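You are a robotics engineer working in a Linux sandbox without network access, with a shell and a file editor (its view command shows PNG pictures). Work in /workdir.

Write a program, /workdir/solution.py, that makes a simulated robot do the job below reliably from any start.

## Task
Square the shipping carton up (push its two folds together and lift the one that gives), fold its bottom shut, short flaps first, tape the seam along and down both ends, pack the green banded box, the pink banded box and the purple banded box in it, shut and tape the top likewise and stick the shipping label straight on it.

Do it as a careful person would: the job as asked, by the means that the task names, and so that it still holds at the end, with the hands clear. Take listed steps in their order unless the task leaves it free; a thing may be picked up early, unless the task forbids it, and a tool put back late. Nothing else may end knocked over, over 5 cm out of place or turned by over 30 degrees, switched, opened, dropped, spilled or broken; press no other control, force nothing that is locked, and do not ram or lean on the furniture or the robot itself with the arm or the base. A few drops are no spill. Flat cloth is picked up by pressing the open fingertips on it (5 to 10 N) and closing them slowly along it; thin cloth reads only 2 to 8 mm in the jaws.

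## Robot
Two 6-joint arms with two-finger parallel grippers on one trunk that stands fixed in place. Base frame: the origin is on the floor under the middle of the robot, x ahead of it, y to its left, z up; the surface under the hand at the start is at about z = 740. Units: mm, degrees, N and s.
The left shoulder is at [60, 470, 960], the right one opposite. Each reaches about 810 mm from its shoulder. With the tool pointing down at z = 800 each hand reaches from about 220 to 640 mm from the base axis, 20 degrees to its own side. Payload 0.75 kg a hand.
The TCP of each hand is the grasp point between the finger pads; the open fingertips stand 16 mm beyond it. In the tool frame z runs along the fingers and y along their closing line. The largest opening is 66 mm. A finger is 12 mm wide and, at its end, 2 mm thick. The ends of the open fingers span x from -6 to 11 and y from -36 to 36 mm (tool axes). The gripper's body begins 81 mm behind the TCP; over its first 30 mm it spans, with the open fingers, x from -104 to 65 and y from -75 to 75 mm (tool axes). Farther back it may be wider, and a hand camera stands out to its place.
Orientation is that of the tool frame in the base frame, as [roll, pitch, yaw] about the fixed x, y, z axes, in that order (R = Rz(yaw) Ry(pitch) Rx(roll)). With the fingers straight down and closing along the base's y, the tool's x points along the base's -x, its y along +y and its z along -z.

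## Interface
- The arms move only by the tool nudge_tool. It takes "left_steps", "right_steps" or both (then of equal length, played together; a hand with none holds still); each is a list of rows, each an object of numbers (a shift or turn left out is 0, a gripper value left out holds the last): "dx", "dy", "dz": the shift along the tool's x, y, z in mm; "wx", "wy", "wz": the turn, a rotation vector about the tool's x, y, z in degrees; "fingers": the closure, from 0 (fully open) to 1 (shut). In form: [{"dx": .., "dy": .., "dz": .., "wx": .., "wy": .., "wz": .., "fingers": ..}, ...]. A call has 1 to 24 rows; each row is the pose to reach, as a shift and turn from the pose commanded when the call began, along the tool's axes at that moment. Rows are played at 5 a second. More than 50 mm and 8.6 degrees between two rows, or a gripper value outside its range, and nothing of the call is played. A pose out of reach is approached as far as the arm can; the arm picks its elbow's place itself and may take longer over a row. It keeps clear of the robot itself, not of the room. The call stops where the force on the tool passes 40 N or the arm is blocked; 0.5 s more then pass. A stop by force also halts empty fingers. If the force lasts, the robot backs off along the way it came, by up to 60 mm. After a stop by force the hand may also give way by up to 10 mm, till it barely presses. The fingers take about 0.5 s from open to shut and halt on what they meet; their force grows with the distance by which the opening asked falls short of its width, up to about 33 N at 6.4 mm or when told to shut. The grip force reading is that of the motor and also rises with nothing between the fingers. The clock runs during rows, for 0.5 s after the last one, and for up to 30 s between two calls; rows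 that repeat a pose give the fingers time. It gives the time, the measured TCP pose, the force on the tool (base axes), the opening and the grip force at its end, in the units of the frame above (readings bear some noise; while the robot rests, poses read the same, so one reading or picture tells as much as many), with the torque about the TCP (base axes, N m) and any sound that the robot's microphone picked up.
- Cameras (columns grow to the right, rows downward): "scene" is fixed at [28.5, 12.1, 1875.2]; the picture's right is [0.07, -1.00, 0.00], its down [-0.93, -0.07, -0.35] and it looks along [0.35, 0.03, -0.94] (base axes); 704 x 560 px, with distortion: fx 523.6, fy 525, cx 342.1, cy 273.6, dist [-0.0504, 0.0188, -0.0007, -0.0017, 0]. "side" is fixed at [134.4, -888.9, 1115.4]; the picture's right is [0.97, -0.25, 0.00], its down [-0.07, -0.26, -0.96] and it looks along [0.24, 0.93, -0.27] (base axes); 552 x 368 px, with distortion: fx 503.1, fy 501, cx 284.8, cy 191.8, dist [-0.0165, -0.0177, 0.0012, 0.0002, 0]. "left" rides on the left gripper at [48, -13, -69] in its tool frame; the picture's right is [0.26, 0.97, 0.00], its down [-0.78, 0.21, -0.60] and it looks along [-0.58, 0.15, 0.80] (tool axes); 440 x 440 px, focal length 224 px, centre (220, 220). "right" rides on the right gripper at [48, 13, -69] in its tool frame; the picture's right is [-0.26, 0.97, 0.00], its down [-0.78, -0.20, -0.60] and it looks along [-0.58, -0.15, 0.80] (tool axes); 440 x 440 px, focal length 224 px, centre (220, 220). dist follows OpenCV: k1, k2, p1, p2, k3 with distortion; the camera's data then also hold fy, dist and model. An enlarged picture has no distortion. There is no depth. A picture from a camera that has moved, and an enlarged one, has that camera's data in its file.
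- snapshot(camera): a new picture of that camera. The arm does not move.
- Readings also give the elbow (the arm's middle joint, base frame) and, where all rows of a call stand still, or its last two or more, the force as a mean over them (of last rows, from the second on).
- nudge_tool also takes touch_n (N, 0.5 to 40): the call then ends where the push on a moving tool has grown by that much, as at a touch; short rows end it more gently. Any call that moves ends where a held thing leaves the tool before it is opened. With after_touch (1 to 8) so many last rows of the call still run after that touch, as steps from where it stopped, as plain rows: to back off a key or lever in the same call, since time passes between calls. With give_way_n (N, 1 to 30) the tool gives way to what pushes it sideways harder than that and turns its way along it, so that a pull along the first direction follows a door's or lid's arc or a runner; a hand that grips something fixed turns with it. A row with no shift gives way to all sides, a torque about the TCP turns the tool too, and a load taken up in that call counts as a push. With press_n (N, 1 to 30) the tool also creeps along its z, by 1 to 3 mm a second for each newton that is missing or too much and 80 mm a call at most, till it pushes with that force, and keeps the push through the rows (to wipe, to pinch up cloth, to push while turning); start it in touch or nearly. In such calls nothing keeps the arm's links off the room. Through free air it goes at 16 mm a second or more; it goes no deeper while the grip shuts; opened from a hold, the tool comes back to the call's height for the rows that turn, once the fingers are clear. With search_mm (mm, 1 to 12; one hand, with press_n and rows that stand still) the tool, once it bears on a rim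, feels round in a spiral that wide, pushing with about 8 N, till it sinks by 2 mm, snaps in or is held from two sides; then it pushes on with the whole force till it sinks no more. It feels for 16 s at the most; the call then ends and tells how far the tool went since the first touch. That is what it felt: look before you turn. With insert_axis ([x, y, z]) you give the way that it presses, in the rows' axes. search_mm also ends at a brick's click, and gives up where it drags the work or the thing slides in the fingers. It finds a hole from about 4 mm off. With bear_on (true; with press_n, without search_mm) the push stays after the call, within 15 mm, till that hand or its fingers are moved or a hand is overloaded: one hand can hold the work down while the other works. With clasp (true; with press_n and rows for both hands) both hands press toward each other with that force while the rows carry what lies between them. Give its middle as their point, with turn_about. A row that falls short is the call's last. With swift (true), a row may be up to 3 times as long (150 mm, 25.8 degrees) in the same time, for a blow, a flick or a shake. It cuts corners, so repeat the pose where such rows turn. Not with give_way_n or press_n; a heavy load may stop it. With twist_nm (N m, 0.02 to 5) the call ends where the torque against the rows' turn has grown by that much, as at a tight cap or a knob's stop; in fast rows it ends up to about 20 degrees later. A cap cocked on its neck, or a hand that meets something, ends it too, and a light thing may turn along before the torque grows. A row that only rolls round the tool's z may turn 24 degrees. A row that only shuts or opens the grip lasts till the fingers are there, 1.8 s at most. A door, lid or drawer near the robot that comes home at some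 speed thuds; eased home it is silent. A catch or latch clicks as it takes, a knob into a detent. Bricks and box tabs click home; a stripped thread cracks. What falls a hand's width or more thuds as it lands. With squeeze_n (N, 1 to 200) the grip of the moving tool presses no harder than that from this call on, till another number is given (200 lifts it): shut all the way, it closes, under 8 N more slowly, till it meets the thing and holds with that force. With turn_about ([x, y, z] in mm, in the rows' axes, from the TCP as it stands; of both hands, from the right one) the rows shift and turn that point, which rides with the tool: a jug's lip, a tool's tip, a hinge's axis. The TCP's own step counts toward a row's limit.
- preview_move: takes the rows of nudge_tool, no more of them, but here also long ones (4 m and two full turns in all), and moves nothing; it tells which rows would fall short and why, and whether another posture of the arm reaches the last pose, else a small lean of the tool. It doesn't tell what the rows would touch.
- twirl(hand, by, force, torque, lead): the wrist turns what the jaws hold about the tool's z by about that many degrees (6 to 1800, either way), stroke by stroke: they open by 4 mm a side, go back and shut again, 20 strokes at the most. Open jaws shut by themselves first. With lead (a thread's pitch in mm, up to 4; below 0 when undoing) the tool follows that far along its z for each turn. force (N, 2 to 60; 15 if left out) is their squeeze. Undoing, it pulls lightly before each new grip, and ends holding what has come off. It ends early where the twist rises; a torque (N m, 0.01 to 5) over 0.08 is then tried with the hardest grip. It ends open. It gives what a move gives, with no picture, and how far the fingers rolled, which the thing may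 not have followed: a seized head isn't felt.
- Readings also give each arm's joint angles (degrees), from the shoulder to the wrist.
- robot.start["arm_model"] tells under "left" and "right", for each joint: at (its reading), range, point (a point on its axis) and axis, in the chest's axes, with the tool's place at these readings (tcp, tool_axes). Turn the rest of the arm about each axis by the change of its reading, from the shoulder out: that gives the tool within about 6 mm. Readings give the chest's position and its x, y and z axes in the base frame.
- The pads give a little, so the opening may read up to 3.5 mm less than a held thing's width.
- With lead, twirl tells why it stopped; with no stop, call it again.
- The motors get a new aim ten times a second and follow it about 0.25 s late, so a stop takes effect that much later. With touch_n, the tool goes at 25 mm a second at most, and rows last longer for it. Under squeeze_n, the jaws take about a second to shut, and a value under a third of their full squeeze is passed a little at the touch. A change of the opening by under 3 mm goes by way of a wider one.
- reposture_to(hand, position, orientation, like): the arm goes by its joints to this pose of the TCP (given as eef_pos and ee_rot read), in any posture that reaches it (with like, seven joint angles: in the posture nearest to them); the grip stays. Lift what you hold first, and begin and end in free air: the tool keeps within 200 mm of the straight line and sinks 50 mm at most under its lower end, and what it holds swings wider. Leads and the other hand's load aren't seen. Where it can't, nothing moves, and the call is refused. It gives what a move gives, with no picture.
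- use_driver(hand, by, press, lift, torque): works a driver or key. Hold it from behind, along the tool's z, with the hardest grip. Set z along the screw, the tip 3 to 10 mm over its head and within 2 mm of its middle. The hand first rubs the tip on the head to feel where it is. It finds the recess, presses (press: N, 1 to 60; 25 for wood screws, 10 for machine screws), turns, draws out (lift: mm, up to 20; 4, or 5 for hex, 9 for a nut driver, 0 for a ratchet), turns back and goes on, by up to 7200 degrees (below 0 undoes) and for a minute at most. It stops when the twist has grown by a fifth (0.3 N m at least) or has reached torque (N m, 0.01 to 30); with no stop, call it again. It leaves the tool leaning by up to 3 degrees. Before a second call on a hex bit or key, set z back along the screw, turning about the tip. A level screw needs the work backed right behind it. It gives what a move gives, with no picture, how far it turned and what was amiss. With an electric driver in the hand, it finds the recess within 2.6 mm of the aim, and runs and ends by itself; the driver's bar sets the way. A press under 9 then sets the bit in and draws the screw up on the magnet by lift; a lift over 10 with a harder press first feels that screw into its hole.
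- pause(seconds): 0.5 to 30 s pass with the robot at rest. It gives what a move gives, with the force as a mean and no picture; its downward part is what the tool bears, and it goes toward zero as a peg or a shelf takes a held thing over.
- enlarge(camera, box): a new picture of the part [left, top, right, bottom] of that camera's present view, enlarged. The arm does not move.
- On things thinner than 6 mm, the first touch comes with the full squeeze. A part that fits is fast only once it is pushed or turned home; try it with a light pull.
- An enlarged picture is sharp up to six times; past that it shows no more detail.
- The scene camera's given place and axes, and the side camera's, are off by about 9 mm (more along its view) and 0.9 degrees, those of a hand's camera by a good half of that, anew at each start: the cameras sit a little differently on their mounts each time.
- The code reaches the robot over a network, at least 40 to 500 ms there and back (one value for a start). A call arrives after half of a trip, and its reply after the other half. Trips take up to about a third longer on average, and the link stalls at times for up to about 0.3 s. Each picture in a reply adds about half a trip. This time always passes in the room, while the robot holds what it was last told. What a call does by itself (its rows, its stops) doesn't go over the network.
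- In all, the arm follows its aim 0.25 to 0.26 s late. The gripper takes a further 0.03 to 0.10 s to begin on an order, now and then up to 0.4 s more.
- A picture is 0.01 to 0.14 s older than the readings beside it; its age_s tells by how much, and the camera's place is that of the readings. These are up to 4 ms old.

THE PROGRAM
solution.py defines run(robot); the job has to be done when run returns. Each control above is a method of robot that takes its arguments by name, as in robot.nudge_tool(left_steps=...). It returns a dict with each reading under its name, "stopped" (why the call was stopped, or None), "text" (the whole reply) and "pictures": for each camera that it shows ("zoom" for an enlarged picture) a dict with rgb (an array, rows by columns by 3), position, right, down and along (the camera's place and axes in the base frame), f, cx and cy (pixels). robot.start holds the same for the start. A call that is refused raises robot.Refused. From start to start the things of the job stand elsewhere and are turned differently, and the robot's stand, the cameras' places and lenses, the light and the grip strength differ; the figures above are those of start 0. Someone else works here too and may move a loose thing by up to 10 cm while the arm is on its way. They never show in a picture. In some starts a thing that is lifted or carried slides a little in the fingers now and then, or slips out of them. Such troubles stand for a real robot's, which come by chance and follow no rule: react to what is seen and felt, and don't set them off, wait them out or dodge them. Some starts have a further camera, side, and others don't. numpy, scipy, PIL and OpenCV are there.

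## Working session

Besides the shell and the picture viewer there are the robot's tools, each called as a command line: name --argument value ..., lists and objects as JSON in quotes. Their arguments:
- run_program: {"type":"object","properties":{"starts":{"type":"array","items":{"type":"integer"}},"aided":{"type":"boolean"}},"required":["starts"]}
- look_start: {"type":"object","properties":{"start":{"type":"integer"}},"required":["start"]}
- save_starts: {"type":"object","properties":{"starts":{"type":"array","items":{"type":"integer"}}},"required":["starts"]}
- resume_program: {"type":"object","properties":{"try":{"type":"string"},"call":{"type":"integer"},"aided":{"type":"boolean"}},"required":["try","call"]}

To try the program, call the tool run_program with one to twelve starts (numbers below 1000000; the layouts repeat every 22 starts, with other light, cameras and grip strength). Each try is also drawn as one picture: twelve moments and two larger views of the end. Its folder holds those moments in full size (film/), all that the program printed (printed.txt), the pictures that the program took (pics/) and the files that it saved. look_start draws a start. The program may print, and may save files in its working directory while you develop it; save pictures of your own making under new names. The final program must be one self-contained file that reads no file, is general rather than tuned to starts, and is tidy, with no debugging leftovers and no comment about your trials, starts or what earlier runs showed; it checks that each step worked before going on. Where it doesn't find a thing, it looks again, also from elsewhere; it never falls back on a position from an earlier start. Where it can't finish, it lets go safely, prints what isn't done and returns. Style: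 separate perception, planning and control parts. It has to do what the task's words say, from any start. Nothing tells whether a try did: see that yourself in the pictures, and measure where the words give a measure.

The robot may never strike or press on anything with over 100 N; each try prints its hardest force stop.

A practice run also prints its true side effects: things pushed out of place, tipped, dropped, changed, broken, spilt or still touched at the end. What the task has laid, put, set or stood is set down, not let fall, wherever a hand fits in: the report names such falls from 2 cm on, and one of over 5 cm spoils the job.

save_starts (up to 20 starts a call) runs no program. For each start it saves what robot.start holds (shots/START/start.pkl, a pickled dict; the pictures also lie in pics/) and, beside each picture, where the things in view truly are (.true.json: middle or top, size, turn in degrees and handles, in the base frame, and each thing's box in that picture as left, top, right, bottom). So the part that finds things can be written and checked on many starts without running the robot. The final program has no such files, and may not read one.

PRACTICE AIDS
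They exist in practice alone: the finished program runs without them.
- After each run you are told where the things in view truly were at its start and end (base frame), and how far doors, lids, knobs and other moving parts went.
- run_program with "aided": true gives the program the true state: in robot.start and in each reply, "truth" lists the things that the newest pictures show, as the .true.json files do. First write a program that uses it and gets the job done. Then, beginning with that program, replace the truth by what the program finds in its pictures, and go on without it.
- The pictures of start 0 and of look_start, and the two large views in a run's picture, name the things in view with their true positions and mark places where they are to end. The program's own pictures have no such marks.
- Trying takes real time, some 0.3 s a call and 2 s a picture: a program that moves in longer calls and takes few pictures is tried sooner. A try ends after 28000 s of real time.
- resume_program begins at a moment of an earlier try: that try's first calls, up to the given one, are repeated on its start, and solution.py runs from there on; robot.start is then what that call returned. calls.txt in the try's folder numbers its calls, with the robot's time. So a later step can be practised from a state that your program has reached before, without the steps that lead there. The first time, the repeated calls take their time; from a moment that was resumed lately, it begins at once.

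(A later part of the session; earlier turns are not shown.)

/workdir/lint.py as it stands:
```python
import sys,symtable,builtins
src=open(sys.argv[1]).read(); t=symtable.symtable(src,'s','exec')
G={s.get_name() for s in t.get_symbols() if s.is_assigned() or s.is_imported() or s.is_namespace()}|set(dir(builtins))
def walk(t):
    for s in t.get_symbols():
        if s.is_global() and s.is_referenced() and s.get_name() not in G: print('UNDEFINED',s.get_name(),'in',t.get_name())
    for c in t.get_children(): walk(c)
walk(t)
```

```bash
cd /workdir && cat src/e_motion.py; cat exp/dbg.py; cat mk.sh
```

```text
# ---------------------------------------------------------------------------
# Control: moving the arms
# ---------------------------------------------------------------------------
STIFFNESS = vec(68.0, 265.0, 260.0, 40.0, 60.0, 10.4)     # N m a radian, from the waist to the wrist


class Arm:
    """One arm: where it is told to be, where it is, and what its joints' offsets and friction are."""

    def __init__(self, name, reply):
        self.name = name
        self.base = Pose()                                          # how the arm's foot stands off its stated place
        self.offset = np.zeros(6)                                   # true angles less read angles
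        self.drag = np.c_[np.zeros(6), [0.15, 0.55, 0.45, 0.25, 0.3, 0.25]]   # droop and friction band
        self.drag_cov = np.tile(np.diag([0.3, 0.03]), (6, 1, 1))
        self.way = np.zeros(6)
        self.load, self.load_at = 0.0, np.zeros(3)                  # weight held (N), and where (tool frame)
        self.read(reply)
        self.resync()

    def read(self, reply):
        rpy = reply[self.name + "_ee_rot"]
        self.reading = Pose(reply[self.name + "_eef_pos"], rot_z(rpy[2]) @ rot_y(rpy[1]) @ rot_x(rpy[0]))
        angles = np.delete(np.array(reply[self.name + "_joint angles"], float), 2)
        finer = inverse(self.name, self.reading, angles)
        self.angles = finer if finer is not None and np.abs(finer - angles).max() < 0.5 else angles
        self.force = np.array(reply[self.name + "_ft_force"], float)
        self.width = reply[self.name + "_gripper_width"]

    def resync(self):
        self.command, self.aim, self.goal_angles = self.reading, Stop(self.pose), self.angles + self.offset

    def correct(self, base, offset):
        self.base, self.offset, self.goal_angles = base, offset, self.goal_angles + offset - self.offset
        self.aim = Stop(self.forward(self.goal_angles))

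    def forward(self, angles):
        return self.base @ forward(self.name, angles)

    def inverse(self, pose, near=None):
        return inverse(self.name, self.base.inverse() @ pose, near)

    def margin(self, pose):
        """How far (degrees) the joints stay within their ranges at a pose."""
        angles = self.inverse(pose)
        return joint_margin(None if angles is None else angles - self.offset)

    def swing(self, start, end):
        """The most that a joint turns between two poses."""
        first = self.inverse(start)
        last = None if first is None else self.inverse(end, first)
        return 0.0 if last is None else np.abs(last - first).max()

    @property
    def goal(self):
        return self.aim.pose

    @property
    def pose(self):
        return self.forward(self.angles + self.offset)

    @property
    def tip(self):
        return self.pose @ vec(0, 0, TIP)

    @property
    def error(self):
        """From where the working point was sent to where it is."""
        return self.pose @ self.aim.at - self.goal @ self.aim.at

    def commands(self, stops, free):
        """For each stop the (goal angles, way, give, command angles); the command makes up for offsets and friction too."""
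        out, way = [], self.way.copy()
        last = self.angles + self.offset if free else self.goal_angles
        near = self.goal_angles
        for stop in stops:
            pose = stop.pose
            near = self.inverse(pose, near)
            if joint_margin(None if near is None else near - self.offset) < 1.0:
                raise Trouble("the %s arm cannot reach %s" % (self.name, np.round(pose.p)))
            moves = np.abs(near - last) > 0.06
            way = np.where(moves, np.sign(near - last), way)
            last = np.where(moves, near, last)
            torque = (stop.push @ jacobian(self.name, near, pose @ stop.at)
                      + self.load * Z @ jacobian(self.name, near, pose @ self.load_at))
            give = np.degrees(torque / 1000 / STIFFNESS)
            out.append((near, way, give, near - self.offset - self.drag[:, 0] + way * self.drag[:, 1] + give))
        return out

    def learn(self, before, error):
        """After a move through free air, refine the droop and friction of the joints that moved or should have."""
        driven = np.maximum(np.abs(self.angles - before), np.abs(self.goal_angles - self.offset - before)) > 0.15
        for j in np.flatnonzero(driven & (np.abs(error) < 2.5)):
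            H = vec(1, -self.way[j])
            P = self.drag_cov[j] + np.diag([0.02, 0.0005])
            gain = P @ H / (H @ P @ H + 0.03)
            self.drag[j] += gain * (error[j] - H @ self.drag[j])
            self.drag_cov[j] = P - np.outer(gain, H @ P)
        self.drag[:, 1] = np.clip(self.drag[:, 1], 0.0, 1.0)


class Motion:
    """Plays paths of true poses. A waypoint is a Pose or a Stop."""

    ROWS = 24

    def __init__(self, robot):
        self.robot = robot
        self.reply, self.sounds = robot.start, []
        self.arms = {h: Arm(h, robot.start) for h in HANDS}
        self.left, self.right = self.arms["left"], self.arms["right"]

    def take(self, reply):
        self.reply = reply
        self.sounds += [word.strip() for line in reply["text"].splitlines() if line.startswith("heard:")
                        for word in line[6:].split(",")]
        for arm in self.arms.values():
            arm.read(reply)
            if reply.get("stopped"):
                arm.resync()
        return reply

    def spread(self, paths, step, turn):
        """Cut the waypoints of one or both hands into rows that are played together."""
        rows = {h: [] for h in paths}
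        at = {h: self.arms[h].aim for h in paths}
        for points in zip(*paths.values()):
            points = {h: w if isinstance(w, Stop) else Stop(w) for h, w in zip(paths, points)}
            gaps = np.array([at[h].pose.gap(w.pose) + (np.linalg.norm(w.push - at[h].push),
                                                       self.arms[h].swing(at[h].pose, w.pose)) for h, w in points.items()])
            n = max(1, int(np.ceil((gaps / (step, turn, 2.0, 14.0)).max() - 1e-6)))
            for h, stop in points.items():
                rows[h] += [at[h].toward(stop, (k + 1) / n) for k in range(n)]
                at[h] = stop
        return rows

    def move(self, left=None, right=None, step=30.0, turn=6.0, free=True):
        """Follow the waypoints; `free` tells that nothing is touched.

        The joints' friction alone can set off a force stop, so the rest of the way is tried once more after one.
        """
        paths = {h: w if isinstance(w, list) else [w] for h, w in zip(HANDS, (left, right)) if w is not None}
        idle = {h: arm.aim for h, arm in self.arms.items() if h not in paths}
        rest = self.follow(self.spread(paths, step, turn), free)
        if rest:
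            count = len(next(iter(rest.values())))
            rest.update({h: [stop] * count for h, stop in idle.items()})
            if self.follow(self.spread(rest, min(step, 12), turn), False):
                raise Trouble("the robot %s" % self.reply["stopped"])

    def follow(self, rows, free):
        """Play rows in as many calls as it takes; gives the rows that a stop left over."""
        for h in rows:
            self.arms[h].commands(rows[h], free)            # raises before anything moves if one is out of reach
        for first in range(0, len(next(iter(rows.values()))), self.ROWS):
            if not self.play({h: r[first:first + self.ROWS] for h, r in rows.items()}, free):
                row = re.search(r"row (\d+)", self.reply["stopped"])
                return {h: r[first:first + self.ROWS][int(row[1]) - 1 if row else -1:] + r[first + self.ROWS:]
                        for h, r in rows.items()}
        return None

    def together(self, pairs, **options):
        """Move both hands along (left, right) pairs of waypoints."""
        self.move([pair[0] for pair in pairs], [pair[1] for pair in pairs], **options)

    def play(self, rows, free):
        plans, steps = {}, {}
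        for h, hand_rows in rows.items():
            arm = self.arms[h]
            plans[h] = arm.commands(hand_rows, free)
            steps[h + "_steps"], previous = [], arm.command
            for (*_, angles), stop in zip(plans[h], hand_rows):
                target = forward(h, angles)
                excess = max(np.array(previous.gap(target)) / (49.0, 8.4))
                previous = previous.toward(target, 1 / excess) if excess > 1 else target
                change = arm.command.inverse() @ previous
                row = dict(zip(("dx", "dy", "dz", "wx", "wy", "wz"), map(float, np.r_[change.p, to_rotvec(change.R)])))
                if stop.fingers is not None:
                    row["fingers"] = float(stop.fingers)
                steps[h + "_steps"].append(row)
            plans[h] = plans[h][-1] + (previous, arm.angles)
        reply = self.take(self.robot.nudge_tool(**steps))
        if "left the tool" in (reply["stopped"] or ""):
            raise Slipped("it slipped out of the fingers")
        if reply["stopped"]:
            return False
        for h, (goal_angles, way, give, angles, command, before) in plans.items():
            arm = self.arms[h]
            arm.aim, arm.goal_angles, arm.way, arm.command = rows[h][-1], goal_angles, way, command
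            if h + " hand out of reach" in reply["text"]:
                arm.resync()
            elif free:
                arm.learn(before, arm.angles - angles + give)
        return True

    def sweep(self, hand, pose, count=8):
        """Waypoints on which the joints go evenly to a pose."""
        arm = self.arms[hand]
        start, end = arm.goal_angles, arm.inverse(pose)
        if end is None:
            raise Trouble("the %s arm cannot reach %s" % (hand, np.round(pose.p)))
        return [arm.forward(start + (end - start) * (k + 1) / count) for k in range(count)]

    def settle(self, hands, within=1.2, tries=3):
        """In free air, correct the hands till their working points are that close to where they were sent."""
        for _ in range(tries):
            off = {h: [self.arms[h].aim] * 2 for h in hands if np.linalg.norm(self.arms[h].error) > within}
            if not off:
                return
            self.move(**off)

    def bear(self, tries=6, **stops):
        """Press on the surfaces at these stops; tells for each hand the shift from where its surface was expected."""
        shifts = {h: np.zeros(3) for h in stops}
        for _ in range(tries):
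            self.move(**{h: stop.shifted(shifts[h]) for h, stop in stops.items()}, step=6, free=False)
            sinking = []
            for h, stop in stops.items():
                way = unit(stop.push)
                sinking.append(way @ self.arms[h].error)
                shifts[h] += way * sinking[-1]
            if np.abs(sinking).max() < 0.7:
                break
        return shifts

    def grip(self, hand, fingers):
        """Move only the fingers; tells the opening."""
        self.take(self.robot.nudge_tool(**{hand + "_steps": [{"fingers": float(fingers)}] * 3}))
        return self.arms[hand].width

    def wait(self, seconds):
        self.take(self.robot.pause(seconds=seconds))

    def travel(self, fingers=None, **targets):
        """Take one or both hands through free air to these poses or stops, by their joints."""
        stops = {h: w if isinstance(w, Stop) else Stop(w, fingers) for h, w in targets.items()}
        self.move(**{h: [Stop(pose, stop.fingers) for pose in self.sweep(h, stop.pose)] for h, stop in stops.items()},
                  step=45, turn=8)


class Eyes:
    """Takes pictures and places their cameras truly."""

    def __init__(self, motion):
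        self.motion = motion
        pictures = motion.robot.start["pictures"]
        self.whole = View(pictures["scene"], camera_pose(pictures["scene"]))
        self.scene_error = np.zeros(6)
        self.mounts = {h: motion.arms[h].reading.inverse() @ camera_pose(pictures[h]) for h in HANDS}

    def arm_solids(self, hand):
        arm = self.motion.arms[hand]
        elbow, wrist, R = arm_points(hand, arm.angles + arm.offset)
        joints = (SHOULDER[hand], elbow, wrist, wrist + 90 * R[:, 2])
        knuckle = np.vstack([np.eye(3) * 55, np.eye(3) * -55, block(*[(-32, 32)] * 3)])
        return placed(arm.pose, hand_solids(arm.width)) + [np.vstack([a + knuckle, b + knuckle])
                                                           for a, b in zip(joints, joints[1:])]

    def scene(self, point, radius):
        """The scene camera's enlarged view of what lies within `radius` of a point."""
        middle = self.whole.project(np.array(point, float))
        half = radius * self.whole.focal / self.whole.depth(np.array(point, float))
        size = self.whole.hidden.shape[::-1]
        box = np.r_[np.clip(middle - half, 0, size), np.clip(middle + half, 0, size)]
        picture = self.motion.robot.enlarge(camera="scene", box=[int(v) for v in box])["pictures"]["zoom"]
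        view = View(picture, nudged(camera_pose(picture), self.scene_error))
        view.hide(self.arm_solids("left") + self.arm_solids("right"), 4)
        return view

    def hand(self, hand):
        arm = self.motion.arms[hand]
        view = View(self.motion.robot.snapshot(camera=hand)["pictures"][hand], arm.pose @ self.mounts[hand])
        view.hide(placed(arm.pose, hand_solids(arm.width)[:2]), 8)
        return view

# ---- debugging aids (never in the final program)
import pickle, json, time, base64, io
np.set_printoptions(precision=1, suppress=True, linewidth=250)
_L = []
def log(*a):
    if not _L: _L.append(open('log.txt', 'w', buffering=1))
    print(*a, file=_L[0])
class Spy:
    def __init__(s, robot):
        s.r = robot; s.start = robot.start; s.Refused = robot.Refused; s.T = {}; s.fresh = set(); s.n = 0; s.pic=None
        s.cams = dict(robot.start.get('pictures', {})); s.note(robot.start)
    def note(s, r):
        if r.get('pictures'): s.fresh=set()
        for x in r.get('truth') or []:
            n = x['name'].replace('shipping ', '').replace('carton ', ''); s.T[n] = x; s.fresh.add(n)
        for k, c in r.get('pictures', {}).items(): s.cams[k] = s.pic = c
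        return r
    def __getattr__(s, k):
        f = getattr(s.r, k)
        def g(**kw):
            s.n += 1
            return s.note(f(**kw))
        return g
_play = Motion.play
def play(self, rows, free):
    want = {h: rows[h][-1].pose for h in rows}
    ok = _play(self, rows, free)
    for h in rows:
        a = self.arms[h]; t = want[h] @ vec(0, 0, TIP)
        log('  #%d t%.0f %s tip' % (self.robot.n, self.reply['time'], h[0]), *t.round().astype(int), 'err', *(a.tip - t).round(1), 'r%.1f' % a.pose.gap(want[h])[1], 'F', *a.force.round().astype(int), 'w%.1f' % a.width, 'q', *a.angles.round().astype(int))
    extra = [l[:170] for l in self.reply['text'].split('\n') if not l.startswith(('time', 'left_', 'right_', 'chest', 'right joints', 'left joints', 'truth', 'stops so far'))]
    if extra: log('     !!' if ok and 'heard' in extra[0] else '>>   !! #%d'%self.robot.n, extra)
    return ok
Motion.play = play
def true_box(T):
    th=[v['now'] if 'back' not in k else 180-v['now'] for k,v in T.items() if k.endswith('wall')]; th=np.mean(th) if th else 90
    u=vec(-cos(th),sin(th),0); A=vec(120,0,0)-82.5*u; B=A-[240,0,0]
    W={'front':((A+B)/2,-Y),'back':((A+B)/2+165*u,Y),'left':(A+82.5*u,vec(sin(th),cos(th),0)),'right':(B+82.5*u,-vec(sin(th),cos(th),0))}
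    a,b=[],[]
    for w,(c,n) in W.items():
        k='carton' if w=='front' else w+' wall'
        if k in T: a.append(c+1.75*n); b.append(T[k]['centre'])
        for e,s in (('top',1),('bottom',-1)):
            k='%s %s flap'%(w,e)
            if k in T:
                f=T[k]['now']; h=64.5 if w in('front','back') else 60.7
                a.append(c+s*h*Z+42*(s*Z*cos(f)-n*sin(f))+1.75*n); b.append(T[k]['centre'])
    if len(a)<4: return None,th
    a,b=np.array(a),np.array(b); R=Rotation.align_vectors(b-b.mean(0),a-a.mean(0))[0].as_matrix(); return Pose(b.mean(0)-R@a.mean(0),R),th
def tell(r):
    T={k:r.T[k] for k in r.fresh}; K,th=true_box(T); o=[]
    if K is not None: o+=[K.p,'az %.1f'%heading(K.R[:,0]),'up',(K.R[:,2]*100).round().astype(int),'th %.0f'%th,' '.join('%s=%.0f'%(k[:2]+k.split()[1][0].upper(),v['now']) for k,v in sorted(T.items(),key=lambda kv:kv[0].split()[1:2]+[kv[0]]) if 'flap' in k and abs(v['now'])>2)]
    return o
def _keep(f):
    def g(self,*a):
        v=f(self,*a); r=self.motion.robot; p=dict(r.pic); p['rgb']=cv2.imencode('.png',p['rgb'])[1]
        pickle.dump(dict(stage=NOW[0],kind=f.__name__,args=a,pic=p,cam=(v.camera.p,v.camera.R),hidden=cv2.imencode('.png',v.hidden)[1],T={k:r.T[k] for k in r.fresh},
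            arms={h:(x.angles,x.offset,x.width,x.pose.p,x.pose.R) for h,x in self.motion.arms.items()},mounts={h:(x.p,x.R) for h,x in self.mounts.items()}),open('view_%03d.pkl'%r.n,'wb'))
        if f.__name__=='scene' and r.fresh: log('>>     #%d true'%r.n,*tell(r))
        return v
    return g
Eyes.scene=_keep(Eyes.scene); Eyes.hand=_keep(Eyes.hand); NOW=['']
class Pk(pickle.Pickler):
    def persistent_id(s,o):
        if isinstance(o,Spy): return ('spy',0)
        if isinstance(o,View): return ('View',dict(o.__dict__,logs=None,hidden=o.hidden.shape))
        if not isinstance(o,type) and type(o).__name__ in globals() and globals()[type(o).__name__] is type(o) and type(o) is not Rotation: return (type(o).__name__,o.__dict__)
def dumps(o):
    b=io.BytesIO(); Pk(b).dump(o); return base64.b64encode(b.getvalue()).decode()
class Unp(pickle.Unpickler):
    def persistent_load(s,i):
        o=object.__new__(globals()[i[0]]); o.__dict__.update(i[1])
        if i[0]=='View': o.hidden=np.zeros(o.hidden,np.uint8)
        return o
def restore(r):
    name,n,arms,eyes,rest=min((Unp(io.BytesIO(base64.b64decode(c))).load() for c in RESUME),key=lambda c:sum(np.abs(c[2][h]['reading'].p-r.start[h+'_eef_pos']).sum() for h in HANDS)); r.n=n
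    job=object.__new__(Job); m=job.motion=Motion(r); job.left,job.right=m.left,m.right; job.eyes=object.__new__(Eyes); job.eyes.motion=m
    job.eyes.__dict__.update(eyes); job.__dict__.update(rest)
    for h in HANDS: m.arms[h].__dict__.update(arms[h])
    return job,name
def run(robot):
    r=Spy(robot); todo=(STAGES or ALL).split()
    if RESUME: job,name=restore(r); todo=todo[todo.index(name)+1:]
    else: job=Job(r)
    for f in todo:
        log('>> ====',f,'#%d'%r.n,'t%.0f'%job.motion.reply['time']); NOW[0]=f
        try: getattr(Job,f.rstrip('23'),globals().get(f))(job)
        except Trouble as e: log('>> TROUBLE',e); print('TROUBLE in',f,e); break
        open('ck_%s.txt'%f,'w').write('%d %s'%(r.n,dumps((f,r.n,{h:a.__dict__ for h,a in job.motion.arms.items()},{k:v for k,v in job.eyes.__dict__.items() if k!='motion'},{k:v for k,v in job.__dict__.items() if k not in('motion','eyes','left','right')}))))
ALL='calibrate survey lay_out square stand fold_bottom_shorts fold_bottom_longs over take_gun tape put_gun_back back flip pack fold_top over2 take_gun2 tape2 put_gun_back2 take_label stick_label last'
STAGES=''
#!/bin/bash
# mk.sh "exp files" ["stages"] [run-dir-glob stage]... : several checkpoints may be embedded
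cd /workdir; cat src/[a-y]_*.py exp/dbg.py $(for e in $1; do echo exp/$e.py; done) > solution.py
[ -n "$2" ] && echo "STAGES='$2'" >> solution.py
echo "RESUME=[]" >> solution.py; shift; shift
while [ -n "$1" ]; do for f in $(ls runs/$1*/ck_$2.txt); do echo "RESUME+=['$(cut -d' ' -f2 $f)']" >> solution.py; echo resume $(dirname $f) call $(cut -d' ' -f1 $f); done; shift; shift; done
python3 lint.py solution.py
```

```bash
cd /workdir && cat src/c_perception.py
```

```text
# ---------------------------------------------------------------------------
# Perception: fitting the outlines of the things to pictures
# ---------------------------------------------------------------------------
def camera_pose(picture):
    axes = np.c_[picture["right"], picture["down"], picture["along"]]
    return Pose(picture["position"], Rotation.from_matrix(axes).as_matrix())


def nudged(pose, change):
    """A pose shifted and turned in its own axes by six small numbers."""
    return pose @ Pose(change[:3], from_rotvec(change[3:6]))


class View:
    """A picture without distortion, the pose of its camera, and which of its pixels show the robot."""

    def __init__(self, picture, camera):
        self.camera, self.focal, self.centre = camera, picture["f"], vec(picture["cx"], picture["cy"]) - 0.5
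        self.logs = np.log(cv2.GaussianBlur(picture["rgb"].astype(np.float32), (0, 0), 0.8) + 10)
        self.hidden = np.zeros(self.logs.shape[:2], np.uint8)

    def depth(self, points):
        return np.maximum((points - self.camera.p) @ self.camera.R[:, 2], 10.0)

    def project(self, points):
        across = (points - self.camera.p) @ self.camera.R[:, :2]
        return self.centre + self.focal * across / self.depth(points)[..., None]

    def cover(self, solids):
        """The pixels that these solids take up."""
        mask = np.zeros_like(self.hidden)
        for solid in solids:
            hull = cv2.convexHull(np.clip(self.project(solid) * 8, -1e5, 1e5).round().astype(np.int32))
            cv2.fillConvexPoly(mask, hull, 1, shift=3)
        return mask

    def hide(self, solids, margin):
        self.hidden |= cv2.dilate(self.cover(solids), np.ones((2 * margin + 1,) * 2, np.uint8))

    def tint(self, mix):
        """The picture as a mix of the logarithms of red, green and blue, or as all three; NaN where hidden."""
        return np.where(self.hidden[..., None], np.float32(np.nan), self.logs) @ np.float32(mix)


def contrast(inner, outer, colours):
    """The step down from a thing to its background in one tint, or the size of the step in all colours."""
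    return np.linalg.norm(inner - outer, axis=-1) if colours else inner - outer


def sample(image, pixels):
    """The values at these pixels (an array with two or three axes), NaN outside the image."""
    places = np.clip(pixels, -1e4, 1e4).astype(np.float32).reshape(len(pixels), -1, 2)
    values = cv2.remap(image, places, None, cv2.INTER_LINEAR, borderValue=(np.nan,) * 4)
    return values.reshape(pixels.shape[:-1] + image.shape[2:])


BLEED = 0.5                     # pixels by which a bright thing seems larger than it is
WARM, BLUE = (1, -0.5, -0.5), (0, 0, 1)      # tints in which a thing stands out from what is round it
ANY_COLOUR = np.eye(3)


class Outline:
    """Points along the silhouette of some solids in a view, and the edges that the picture shows near them."""

    def __init__(self, view, solids, spacing=6.0):
        self.view = view
        corners, ends, shares, start = np.vstack(solids), [], [], 0
        pixels = view.project(corners)
        for solid in solids:
            hull = start + cv2.convexHull(np.float32(pixels[start:start + len(solid)]), returnPoints=False)[:, 0]
            start += len(solid)
            for a, b in zip(hull, np.roll(hull, -1)):
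                count = int(np.linalg.norm(corners[a] - corners[b]) / spacing + 0.3)
                ends += [(a, b)] * count
                shares += list((np.arange(count) + 0.5) / max(count, 1))
        self.ends, self.shares = np.array(ends), np.array(shares)[:, None]
        along = pixels[self.ends[:, 1]] - pixels[self.ends[:, 0]]
        self.normals = along[:, ::-1] * (1, -1) / (np.linalg.norm(along, axis=1, keepdims=True) + 1e-9)
        beside = view.project(self.points(corners))[:, None] + self.normals[:, None] * vec(2, 4)[:, None]
        if np.ptp(corners[:, 2]) > 0.1:                     # a flat pattern shows its inner edges too
            self.keep(~(sample(np.float32(view.cover(solids)), beside) > 0.1).any(axis=1))
        self.total = len(self.ends)
        self.found = None

    def keep(self, chosen):
        self.ends, self.shares, self.normals = self.ends[chosen], self.shares[chosen], self.normals[chosen]

    def points(self, corners):
        return corners[self.ends[:, 0]] * (1 - self.shares) + corners[self.ends[:, 1]] * self.shares

    def seek(self, corners, image, reach):
        """Look `reach` mm to both sides of each point for the step down from the thing to its background."""
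        points = self.points(corners)
        pixels, scale = self.view.project(points), self.view.focal / self.view.depth(points)
        offsets = np.linspace(-1, 1, 61) * np.maximum(reach * scale, 2.0)[:, None]
        half = np.maximum(1.3, offsets[:, 1:2] - offsets[:, :1])
        inner, outer = (sample(image, pixels[:, None] + self.normals[:, None] * (offsets + s)[..., None])
                        for s in (-half, half))
        steps = contrast(inner, outer, image.ndim == 3)
        visible = np.isfinite(steps[:, 30])
        steps = np.nan_to_num(steps) * (1 - 0.25 * (reach > 5) * abs(np.linspace(-1, 1, 61)))
        best, rows = steps.argmax(axis=1), np.arange(len(points))
        self.visible = visible.sum()
        good = (visible | (reach > 5)) & (steps[rows, best] > 0.1) & (best > 0) & (best < 60)
        self.found = (pixels + self.normals * (offsets[rows, best][:, None] - BLEED * (image.ndim == 2)))[good]
        self.scale = scale[good]
        self.keep(good)
        return self

    def misfit(self, corners):
        """How far (mm) the points lie outside the edges that were found."""
        return ((self.view.project(self.points(corners)) - self.found) * self.normals).sum(axis=1) / self.scale


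def robust_fit(misfit, guess, prior, spread, tolerance):
    """The numbers near `prior` that make most of the misfits smaller than the tolerance."""
    def cost(x):
        errors = misfit(x)
        return np.r_[errors / np.sqrt(1 + (errors / tolerance) ** 2) / 3.0, (x - prior) / spread]
    return least_squares(cost, guess, max_nfev=8).x


class Sighting:
    """A fitted thing: its numbers, the share of its outline that was in sight and the share of that which fits."""

    def __init__(self, numbers, in_sight, fitting):
        self.numbers, self.in_sight, self.fitting = numbers, in_sight, fitting

    def sure(self, in_sight=0.45, fitting=0.55):
        return self.in_sight >= in_sight and self.fitting >= fitting


def refine(view, model, guess, spread, tint=WARM, reaches=(14, 7, 4, 3)):
    """Fit model(numbers) -> solids to the view, from a guess that is about as close as the first reach."""
    image, numbers = view.tint(tint), np.array(guess, float)
    for reach in reaches:
        solids = model(numbers)
        outline = Outline(view, solids).seek(np.vstack(solids), image, reach)
        if len(outline.ends) < 8:
            return Sighting(numbers, 0.0, 0.0)
        numbers = robust_fit(lambda x: outline.misfit(np.vstack(model(x))), numbers, guess, spread, reach / 3)
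    close = np.abs(outline.misfit(np.vstack(model(numbers)))) < 2.0
    return Sighting(numbers, outline.visible / outline.total, close.sum() / outline.visible)


def search(view, model, guess, shift, turn, tint=WARM, step=7.0, turn_step=4.0):
    """The best of the model's places (its numbers begin with x, y and azimuth) on a grid round a guess."""
    image = cv2.GaussianBlur(view.tint(tint), (0, 0), 1.0)
    offsets = np.arange(-(shift // step), shift // step + 1) * step
    grid = block(offsets, offsets, (0,))
    best = (-np.inf, None)
    for angle in np.arange(-(turn // turn_step), turn // turn_step + 1) * turn_step:
        numbers = np.array(guess, float)
        numbers[2] += angle
        solids = model(numbers)
        outline = Outline(view, solids, 12.0)
        points = outline.points(np.vstack(solids))
        pixels = view.project(points + grid[:, None])
        across = outline.normals * (0.8 * step * view.focal / view.depth(points))[:, None]
        steps = contrast(sample(image, pixels - across), sample(image, pixels + across), image.ndim == 3)
        scores = np.nan_to_num(np.tanh(steps / 0.4), nan=0.2).mean(axis=1)
        if scores.max() > best[0]:
            numbers[:2] += grid[scores.argmax(), :2]
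            best = (scores.max(), numbers)
    return best[1]


def locate(view, model, guess, spread, shift, turn, tint=WARM):
    """Find a thing that lies within `shift` mm and `turn` degrees of a guess."""
    return refine(view, model, search(view, model, guess, shift, turn, tint), spread, tint)


def flat_carton(numbers):
    return SLEEVE.model((*numbers, FLAT_SHEAR))


def locate_carton(view, carton, guess, shift, turn):
    """Find the carton; while none of its flaps is folded its shear may be far from the guess too."""
    floppy = carton.upper == carton.lower == OPEN and guess[3] > 45
    best = None
    for change in (0, -9, -18, 9, 18) if floppy else (0,):
        seen = locate(view, carton.model, guess + (0, 0, 0, change), (20, 20, 8, 8), shift, turn)
        if best is None or seen.fitting > best.fitting:
            best = seen
        if best.fitting > 0.93:
            break
    return best


def standing_on(height, solids):
    """The model of a rigid thing that stands level; its numbers are x, y and azimuth."""
    return lambda numbers: placed(level(numbers[0], numbers[1], height, numbers[2]), solids)


gun_model, box_model = standing_on(BOARDS, GUN_SOLIDS), standing_on(BOARDS, BOX_TOP)
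label_model = standing_on(FEEDER_TOP, LABEL_FACE)
# How a band's logarithms of red, green and blue differ from those of the brown beside it
BAND_TONES = {"green": vec(-0.78, -0.18, -0.15), "pink": vec(0.1, -0.05, 0.37), "purple": vec(-0.56, -0.59, 0.09)}


def spot_box(view, colour, near, shift, top=BOARDS + BOX[2]):
    """The place within `shift` of a point that looks most like the top of the box with this band, and how unlike."""
    offsets = np.arange(-shift, shift + 1, 5.0)
    grid = block(offsets, offsets, (0,))
    spots = np.vstack([block((-67, -35, 35, 67), (-22, 22), (0,)), block((-23, 0, 23), (-22, 22), (0,))])
    logs = view.tint(ANY_COLOUR)
    best = (np.inf, None)
    for angle in range(0, 180, 6):
        seen = sample(logs, view.project(level(*near[:2], top, angle) @ spots + grid[:, None]))
        brown = seen[:, :8].mean(axis=1, keepdims=True)
        errors = seen - brown - np.outer(np.arange(len(spots)) >= 8, BAND_TONES[colour])
        errors -= 0.6 * errors.mean(axis=2, keepdims=True)
        costs = np.linalg.norm(errors, axis=2).mean(axis=1) + np.maximum(0.4 - brown[:, 0] @ WARM, 0)
        costs = np.nan_to_num(costs, nan=np.inf)
        if costs.min() < best[0]:
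            best = (costs.min(), vec(*(near[:2] + grid[costs.argmin(), :2]), angle))
    return best[::-1]


class HandShot:
    """A hand camera's view, with the joint readings and the camera's stated mount."""

    def __init__(self, hand, view, angles, mount):
        self.hand, self.view, self.angles, self.mount = hand, view, angles, mount


def calibrate(scene, shots, carton):
    """How the arms and cameras differ from their stated build, from views of the flat carton, whose place is fitted too.

    Gives the carton's numbers, the scene camera's error, each hand's (base, joint offsets, mount error)
    and the share of the outlines that fits.
    """
    stated = scene.camera
    first = {"left": 9, "right": 27}
    prior = np.r_[carton, np.zeros(42)]
    arm_spread = [4.0] * 3 + [0.25] * 3 + [0.5] * 3 + [2.0] * 3 + [4.0] * 3 + [0.4] * 3
    spread = np.r_[30, 30, 3, 6, 6, 10, [0.6] * 3, arm_spread * 2]
    views = [scene] + [shot.view for shot in shots]
    images = [view.tint(WARM) for view in views]

    def errors(x):
        return {h: (nudged(Pose(SHOULDER[h]), x[k:k + 6]) @ Pose(-SHOULDER[h]), x[k + 6:k + 12], x[k + 12:k + 18])
                for h, k in first.items()}

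    def arrange(x):
        scene.camera, arms = nudged(stated, x[3:9]), errors(x)
        for shot in shots:
            base, offset, mount = arms[shot.hand]
            shot.view.camera = nudged(base @ forward(shot.hand, shot.angles + offset) @ shot.mount, mount)
        return flat_carton(x[:3])

    def misfit(x):
        corners = np.vstack(arrange(x))
        return np.concatenate([outline.misfit(corners) for outline in outlines])

    numbers = prior
    for reach in (50, 35, 20, 10, 5, 4):
        solids = arrange(numbers)
        outlines = [Outline(view, solids).seek(np.vstack(solids), image, reach) for view, image in zip(views, images)]
        numbers = robust_fit(misfit, numbers, prior, spread, reach / 2.5)
    fitting = (np.abs(misfit(numbers)) < 2.5).sum() / sum(outline.visible for outline in outlines)
    return numbers[:3], numbers[3:9], errors(numbers), fitting
```

```bash
cd /workdir && cat sm.sh lg.sh exp/watch.py off.py sub.py; ls runs | tail -12; ./lg.sh '060_start30' | head -70
```

```text
#!/bin/bash
# sm.sh run-glob : compact summary
for d in runs/$1; do echo "-- $d"; grep ">>" $d/log.txt | sed 's/^>> *//; s/np.float64//g; s/\(\.[0-9]\)[0-9]\{3,\}/\1/g; s/  */ /g; s/\[ /[/g' | awk '/^====/{st=$2; next} /TROUBLE|!!|heard|wall|again|NOTE|width|rise .*(18|20) /{printf "%s: %s\n", st, substr($0,1,95)}' | grep -v "${2:-XXXX}"; done
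#!/bin/bash
# lg.sh run-glob [from-pattern] [to-pattern] [all] : key lines (or all) of runs' logs
for d in runs/$1; do echo "-- $d"; sed -n "/${2:-====}/,/${3:-XXXX}/p" $d/log.txt | grep "${4:->>}" | sed 's/^>> *//; s/ q .*//; s/ w6[56]\..//; s/np.float64//g; s/\(\.[0-9]\)[0-9]\{3,\}/\1/g; s/  */ /g' | cut -c1-170; done
WATCH='tape tape2 flip stand'
_play2=Motion.play; JOB=[None]
def play2(self,rows,free):
    ok=_play2(self,rows,free); r=self.robot
    if NOW[0] in WATCH.split() and (not free or 'tape' in NOW[0] and 'right' in rows):
        r.enlarge(camera='scene',box=[0,0,*self.robot.start_size]); K,th=true_box({k:r.T[k] for k in r.fresh}); job=JOB[0]
        if K is None: return ok
        if 'tape' in NOW[0]:
            E=job.carton.pose(job.place); R=K.R if K.R[2,2]>0 else K.R@rot_x(180); R=R if R[:,0]@E.R[:,0]>0 else R@rot_z(180); K=Pose(K.p,R)
            G=self.right.pose@job.gun_grip.inverse(); o=['est',E.inverse()@(G@ROLLER),'aim',E.inverse()@(self.right.goal@job.gun_grip.inverse()@ROLLER)]
            if 'red tape gun' in r.fresh:
                g=r.T['red tape gun']; c=vec(*g['centre']); Rg=Rotation.align_vectors([unit(vec(*g['handles'][0])-c),G.R[:,2]],[unit([-93,-16.6,0]),Z],[100,1])[0].as_matrix()
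                o+=['TRUE',K.inverse()@(c+Rg@(ROLLER-29*Z))]
            log('>>     ',*o,'K',K.p[:2],'%.0f'%heading(K.R[:,0]),*[l[7:] for l in self.reply['text'].split('\n') if l.startswith('heard')])
        else: log('>>     K',K.p,'roll %.0f'%heading(K.R[[2,0],2]),'th %.0f'%th,'tips',*[K.inverse()@self.arms[h].tip for h in HANDS])
    return ok
Motion.play=play2
_restore=restore
def restore(r):
    job,name=_restore(r); JOB[0]=job; r.start_size=job.eyes.whole.hidden.shape[::-1]; return job,name
_init=Job.__init__
def init(s,r): _init(s,r); JOB[0]=s; r.start_size=s.eyes.whole.hidden.shape[::-1]
Job.__init__=init
# offline access to the views saved by runs
import glob,os,sys
os.chdir('/workdir')
exec(''.join(open(f).read() for f in sorted(glob.glob('/workdir/src/[a-y]_*.py')))+open('/workdir/exp/dbg.py').read())
log=print
def load(f):
    d=pickle.load(open(f,'rb')); d['pic']['rgb']=cv2.imdecode(d['pic']['rgb'],1); v=View(d['pic'],Pose(*d['cam'])); v.hidden=cv2.imdecode(d['hidden'],0); d['view']=v; d['name']=f.split('/')[-2][:3]+'_'+f.split('/')[-2][9:]+'#'+f[-7:-4]; return d
def views(pat,stage=None,kind=None):
    D=[load(f) for f in sorted(glob.glob('runs/%s/view_*.pkl'%pat))]
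    return [d for d in D if (not stage or d['stage'] in stage.split()) and (not kind or d['kind']==kind)]
def draw(d,solids=None,h=360,text=''):
    v=d['view']; im=d['pic']['rgb'][...,::-1].copy(); im[v.hidden>0]=im[v.hidden>0]//2+np.uint8([60,0,0]); s=h/im.shape[0]; im=cv2.resize(im,None,fx=s,fy=s,interpolation=cv2.INTER_AREA if s<1 else cv2.INTER_CUBIC)
    if solids:
        o=Outline(v,solids)
        for u in v.project(o.points(np.vstack(solids))): cv2.circle(im,tuple((((u+.5)*s-.5)*8).clip(-1e5,1e5).round().astype(int).tolist()),7,(0,255,255),-1,16,3)
    cv2.putText(im,d['name']+' '+text,(3,14),0,.45,(255,255,0)); return im
def show(ims,cols):
    from mont import mont
    cv2.imwrite('tmp/v.png',mont(ims,cols))
def shots_of(pat):
    D=views(pat,'calibrate'); sc=[d for d in D if d['kind']=='scene'][-1]; H=[d for d in D if d['kind']=='hand']
    return sc,H,[HandShot(d['args'][0],d['view'],d['arms'][d['args'][0]][0],Pose(*d['mounts'][d['args'][0]])) for d in H]
def sub(f,a,b,n=1):
    f='/workdir/src/'+[x for x in __import__('os').listdir('/workdir/src') if x.startswith(f)][0] if len(f)==1 else f
    s=open(f).read(); assert s.count(a)>=1,(f,a); assert n==0 or s.count(a)==1,('many',a); open(f,'w').write(s.replace(a,b))

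def between(f,a,b,new):
    import glob
    f=glob.glob('/workdir/src/%s_*.py'%f)[0]; s=open(f).read(); i=s.index(a); j=s.index(b,i) if b else len(s); open(f,'w').write(s[:i]+new+s[j:])
056_start2
056_start5
057_start2
058_start14
059_start27
059_start30
059_start33
059_start42
060_start30
060_start42
060_start47
060_start54
-- runs/060_start30
==== calibrate #0 t0
#2 true [396.1 25.9 746.6] az 103.0 up [97 23 0] th 2 
#3 true [396.1 25.9 746.6] az 103.0 up [97 23 0] th 2 
cal [397.8 35.5 103.7] 0.97 ('l', array([-4. , 3.4, 1.8]), array([-0.1, 0.1, 0.5, -2.1, -0.3, -1.9])) ('r', array([ 6.2, -3.5, 3.6]), array([-1.2, -0.2, 0.1, 7.3, 0.1, 0.
==== survey #38 t84
#40 true [396.2 26. 746.8] az 103.0 up [97 23 0] th 2 
#41 true [396.1 26.1 746.8] az 103.0 up [97 23 0] th 2 
==== lay_out #42 t102
target [368. 35. 96.]
#43 true [396.2 26. 746.8] az 103.0 up [97 22 0] th 2 
seen [397.9 35.5 103.8 1.9] 1.00 1.00
#44 true [396.2 26. 746.8] az 103.0 up [97 22 0] th 2 
seen [398. 35.5 103.8 1.9] 1.00 1.00
#46 true [396.2 26. 746.7] az 103.0 up [97 23 0] th 2 
seen [397.9 35.3 103.7 2. ] 0.58 1.00
met [0. 0. 1.3] [0. 0. 4.6]
#56 true [376.8 29.3 746.7] az 99.2 up [99 16 0] th 2 
seen [378.2 38.4 99.8 2.1] 0.55 1.00
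#57 true [376.8 29.3 746.7] az 99.2 up [99 16 0] th 2 
seen [378.2 38.4 99.8 2.1] 0.56 1.00
#59 true [376.8 29.3 746.7] az 99.2 up [99 16 0] th 2 
seen [378.2 38.4 99.7 2.1] 0.57 1.00
met [0. 0. 1.] [0. 0. 4.4]
#68 true [372.5 26.9 746.7] az 95.9 up [99 10 0] th 2 
seen [374. 35.9 96.5 2.1] 0.56 1.00
==== square #68 t141
#69 true [372.5 26.9 746.7] az 95.9 up [99 10 0] th 2 
seen [373.9 35.9 96.5 2. ] 0.56 1.00
#71 true [372.5 26.9 746.8] az 95.9 up [99 10 0] th 2 
seen [373.9 36.1 96.6 1.8] 0.72 1.00
table [0. 0. 0.7] [0. 0. 3.6]
height {'left': (744.1), 'right': (745.8)} {'left': (0.4), 'right': (1.6)}
height {'left': (744.1), 'right': (745.8)} {'left': (-0.0), 'right': (0.8)}
height {'left': (744.1), 'right': (745.8)} {'left': (0.3), 'right': (0.7)}
rise 0 7 span 412.7
rise 20 9 span 411.6
rise 45 11 span 411.4
rise 70 12 span 411.2
rise 70 15 span 411.4
rise 90 18 span 411.3
rise 100 20 span 411.1
#88 true [376.2 28.9 746.8] az 96.0 up [99 11 0] th 2 
seen [377.5 38.2 96.7 1.9] 0.74 1.00
#90 true [376.2 28.9 746.8] az 96.1 up [99 11 0] th 2 
seen [377.6 38.3 96.7 1.8] 0.72 1.00
!! #92 ['stopped in row 4 (right hand): the force on the tool passed its limit at 40 N (the readings are from after the stop); the commanded pose is now the measured one'
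table [0. 0. 1.] [0. 0. 3.4]
height {'left': (744.4), 'right': (746.8)} {'left': (1.5), 'right': (0.0)}
height {'left': (744.4), 'right': (746.8)} {'left': (0.2), 'right': (-0.1)}
rise 0 7 span 412.3
rise 20 9 span 411.7
rise 45 11 span 411.4
rise 70 12 span 411.2
rise 70 15 span 411.4
rise 90 18 span 411.3
rise 100 20 span 411.1
#106 true [378.1 29.6 746.8] az 96.7 up [99 12 0] th 2 
seen [379.6 39. 97.3 1.9] 0.74 1.00
#108 true [378.2 29.5 746.8] az 96.7 up [99 12 0] th 2 
seen [379.6 38.9 97.3 1.8] 0.72 1.00
table [0. 0. 0.7] [0. 0. 3.4]
height {'left': (744.1), 'right': (748.0)} {'left': (1.3), 'right': (-0.0)}
rise 0 7 span 412.0
rise 20 9 span 411.4
rise 45 11 span 411.3
rise 70 12 span 411.2
rise 70 15 span 410.9
rise 90 18 span 411.0
rise 100 20 span 411.0
```

```bash
cd /workdir && for d in runs/05[5-9]* runs/060*; do echo $d; grep -h -E '>> (met|table|height)' $d/log.txt; done 2>/dev/null | head -120
```

```text
runs/055_start11
>> met [ 0.   0.  -0.1] [0. 0. 0.]
>> table [0.  0.  0.1] [ 0.   0.  -1.5]
>> height {'left': np.float64(743.6256317335993), 'right': np.float64(746.8138286161735)} {'left': np.float64(1.2206512026430119), 'right': np.float64(2.31212380730085)}
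>> height {'left': np.float64(743.6256317335993), 'right': np.float64(746.8138286161735)} {'left': np.float64(-0.4715814684207089), 'right': np.float64(0.3142686807080963)}
runs/055_start14
>> met [0.  0.  0.8] [ 0.   0.  -0.8]
>> table [ 0.   0.  -1.2] [ 0.   0.  -0.9]
>> height {'left': np.float64(742.301438673388), 'right': np.float64(747.4045298797923)} {'left': np.float64(-0.298122253876727), 'right': np.float64(1.3625701183431147)}
>> height {'left': np.float64(742.301438673388), 'right': np.float64(747.4045298797923)} {'left': np.float64(0.7079102716259058), 'right': np.float64(-0.3663717179284731)}
runs/055_start2
>> met [0.  0.  2.1] [ 0.   0.  -0.2]
>> table [0.  0.  2.1] [0. 0. 5.]
>> height {'left': np.float64(745.5812288204864), 'right': np.float64(747.2882331395817)} {'left': np.float64(1.8719638869690698), 'right': np.float64(0.5224957095456375)}
>> height {'left': np.float64(745.5812288204864), 'right': np.float64(747.2882331395817)} {'left': np.float64(0.692123567165595), 'right': np.float64(0.8248667937946266)}
>> height {'left': np.float64(745.5812288204864), 'right': np.float64(747.2882331395817)} {'left': np.float64(0.22146534427622555), 'right': np.float64(0.9483860233327732)}
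runs/056_start11
>> met [ 0.   0.  -0.4] [ 0.   0.  -1.2]
>> met [ 0.   0.  -0.4] [ 0.   0.  -1.9]
>> table [ 0.   0.  -0.6] [ 0.   0.  -2.5]
>> height {'left': np.float64(742.9194749069749), 'right': np.float64(745.7700285253804)} {'left': np.float64(0.801542715142773), 'right': np.float64(1.958318395379365)}
>> height {'left': np.float64(742.9194749069749), 'right': np.float64(745.7700285253804)} {'left': np.float64(-1.0682416861149022), 'right': np.float64(-0.13209035193074214)}
runs/056_start14
>> met [ 0.   0.  -1.5] [ 0.  0. -0.]
>> table [ 0.   0.  -1.9] [ 0.   0.  -0.7]
>> height {'left': np.float64(741.6342207964628), 'right': np.float64(747.558938446261)} {'left': np.float64(1.1064211301925297), 'right': np.float64(-0.6717178442263503)}
runs/056_start2
>> met [0.  0.  1.8] [0.  0.  1.9]
>> table [0.  0.  1.5] [0.  0.  6.6]
>> height {'left': np.float64(745.0357293522603), 'right': np.float64(748.8959698595636)} {'left': np.float64(0.766020035454062), 'right': np.float64(1.2644399507923936)}
>> height {'left': np.float64(745.0357293522603), 'right': np.float64(748.8959698595636)} {'left': np.float64(0.29489922662457957), 'right': np.float64(1.1840666261681463)}
>> height {'left': np.float64(745.0357293522603), 'right': np.float64(748.8959698595636)} {'left': np.float64(-0.004954205739863937), 'right': np.float64(1.1312708411784342)}
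runs/056_start5
>> met [0.  0.  2.7] [ 0.   0.  -0.4]
>> table [0.  0.  2.2] [ 0.   0.  -1.1]
>> height {'left': np.float64(745.745470379908), 'right': np.float64(747.2169818542059)} {'left': np.float64(0.3205750485282124), 'right': np.float64(-1.1673763669945174)}
>> height {'left': np.float64(745.745470379908), 'right': np.float64(747.2169818542059)} {'left': np.float64(0.8170916689307433), 'right': np.float64(0.10527351054679457)}
runs/057_start2
runs/058_start14
runs/059_start27
>> met [0.  0.  0.7] [ 0.   0.  -0.4]
>> table [0.  0.  0.7] [ 0.   0.  -1.2]
>> height {'left': np.float64(744.2321655536838), 'right': np.float64(747.081315336874)} {'left': np.float64(2.7268606961062005), 'right': np.float64(-0.4848905982978522)}
>> height {'left': np.float64(744.2321655536838), 'right': np.float64(747.081315336874)} {'left': np.float64(-0.4550066163644715), 'right': np.float64(1.6659912737864033)}
>> height {'left': np.float64(744.2321655536838), 'right': np.float64(747.081315336874)} {'left': np.float64(-1.3416689144295333), 'right': np.float64(-1.4762550437174013)}
runs/059_start30
>> met [0.  0.  1.8] [0.  0.  3.6]
>> table [ 0.   0.  -0.1] [0. 0. 9.]
>> height {'left': np.float64(743.4481463408929), 'right': np.float64(751.2688049126211)} {'left': np.float64(1.1004290491315487), 'right': np.float64(0.9516291979507514)}
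>> height {'left': np.float64(743.4481463408929), 'right': np.float64(751.2688049126211)} {'left': np.float64(-0.09293515013098386), 'right': np.float64(0.8925336362110556)}
>> height {'left': np.float64(743.4481463408929), 'right': np.float64(751.2688049126211)} {'left': np.float64(0.794231750974518), 'right': np.float64(-0.9582725113357355)}
runs/059_start33
>> met [ 0.  0. -0.] [ 0.   0.  -0.3]
>> table [ 0.   0.  -0.5] [ 0.   0.  -2.1]
>> height {'left': np.float64(742.9591314084887), 'right': np.float64(746.2025085479124)} {'left': np.float64(0.002285117997530506), 'right': np.float64(-2.1108448944312386)}
>> height {'left': np.float64(742.9591314084887), 'right': np.float64(746.2025085479124)} {'left': np.float64(0.8680550447913902), 'right': np.float64(1.7922512964044017)}
>> height {'left': np.float64(742.9591314084887), 'right': np.float64(746.2025085479124)} {'left': np.float64(-0.9896107209531237), 'right': np.float64(-0.9155193640179959)}
runs/059_start42
>> met [0.  0.  1.7] [0.  0.  1.9]
>> table [0.  0.  1.1] [0.  0.  0.3]
>> height {'left': np.float64(744.5720459069654), 'right': np.float64(748.5907342944704)} {'left': np.float64(0.7440840590571725), 'right': np.float64(1.5490153485820883)}
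>> height {'left': np.float64(744.5720459069654), 'right': np.float64(748.5907342944704)} {'left': np.float64(0.2559787094855892), 'right': np.float64(-1.5236438952319986)}
>> height {'left': np.float64(744.5720459069654), 'right': np.float64(748.5907342944704)} {'left': np.float64(-0.5428332518059733), 'right': np.float64(-0.24012255240859304)}
runs/060_start30
>> met [0.  0.  1.3] [0.  0.  4.6]
>> met [0. 0. 1.] [0.  0.  4.4]
>> table [0.  0.  0.7] [0.  0.  3.6]
>> height {'left': np.float64(744.1744186421595), 'right': np.float64(745.8622639319486)} {'left': np.float64(0.4033829012452088), 'right': np.float64(1.6482881477725186)}
>> height {'left': np.float64(744.1744186421595), 'right': np.float64(745.8622639319486)} {'left': np.float64(-0.008969376979280241), 'right': np.float64(0.8576156282565535)}
>> height {'left': np.float64(744.1744186421595), 'right': np.float64(745.8622639319486)} {'left': np.float64(0.3891785065146678), 'right': np.float64(0.7272225129794379)}
>> table [0. 0. 1.] [0.  0.  3.4]
>> height {'left': np.float64(744.4548361227429), 'right': np.float64(746.889393609725)} {'left': np.float64(1.5076338792850947), 'right': np.float64(0.019224922110765874)}
>> height {'left': np.float64(744.4548361227429), 'right': np.float64(746.889393609725)} {'left': np.float64(0.20568500866716022), 'right': np.float64(-0.17684989183919697)}
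>> table [0.  0.  0.7] [0.  0.  3.4]
>> height {'left': np.float64(744.1862420894696), 'right': np.float64(748.0582354582675)} {'left': np.float64(1.3241966526977649), 'right': np.float64(-0.08867632915507784)}
>> table [0.  0.  0.5] [0.  0.  3.4]
>> height {'left': np.float64(744.0158340287072), 'right': np.float64(749.2639785725106)} {'left': np.float64(0.02470308511544772), 'right': np.float64(1.1921068217296806)}
>> height {'left': np.float64(744.0158340287072), 'right': np.float64(749.2639785725106)} {'left': np.float64(-0.06496880046222486), 'right': np.float64(-0.1608645291320272)}
>> table [0.  0.  0.3] [0.  0.  3.3]
>> height {'left': np.float64(743.8336927862604), 'right': np.float64(750.371251085296)} {'left': np.float64(-0.06603396742457335), 'right': np.float64(0.4825294565416698)}
runs/060_start42
>> met [0.  0.  1.2] [0.  0.  1.1]
>> table [0.  0.  1.1] [ 0.   0.  -0.1]
>> height {'left': np.float64(744.565855492091), 'right': np.float64(748.1785621315423)} {'left': np.float64(1.4176789698311723), 'right': np.float64(0.7449037852477431)}
runs/060_start47
>> met [0.  0.  1.1] [0.  0.  2.3]
>> table [0.  0.  1.4] [0.  0.  1.7]
>> height {'left': np.float64(744.8834009595562), 'right': np.float64(749.9993695153747)} {'left': np.float64(0.8241256310394647), 'right': np.float64(1.4298334219289472)}
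>> height {'left': np.float64(744.8834009595562), 'right': np.float64(749.9993695153747)} {'left': np.float64(0.24203951172648885), 'right': np.float64(1.0506720039763877)}
>> height {'left': np.float64(744.8834009595562), 'right': np.float64(749.9993695153747)} {'left': np.float64(0.2426621844543888), 'right': np.float64(-0.5652853619976668)}
runs/060_start54
>> met [ 0.   0.  -1.3] [0.  0.  0.3]
>> table [ 0.   0.  -1.3] [ 0.   0.  -0.9]
>> height {'left': np.float64(742.2365586965353), 'right': np.float64(747.4081646517596)} {'left': np.float64(1.2914923808708636), 'right': np.float64(1.30418762411216)}
>> height {'left': np.float64(742.2365586965353), 'right': np.float64(747.4081646517596)} {'left': np.float64(-0.5060878483675424), 'right': np.float64(-0.09398240193002039)}
```

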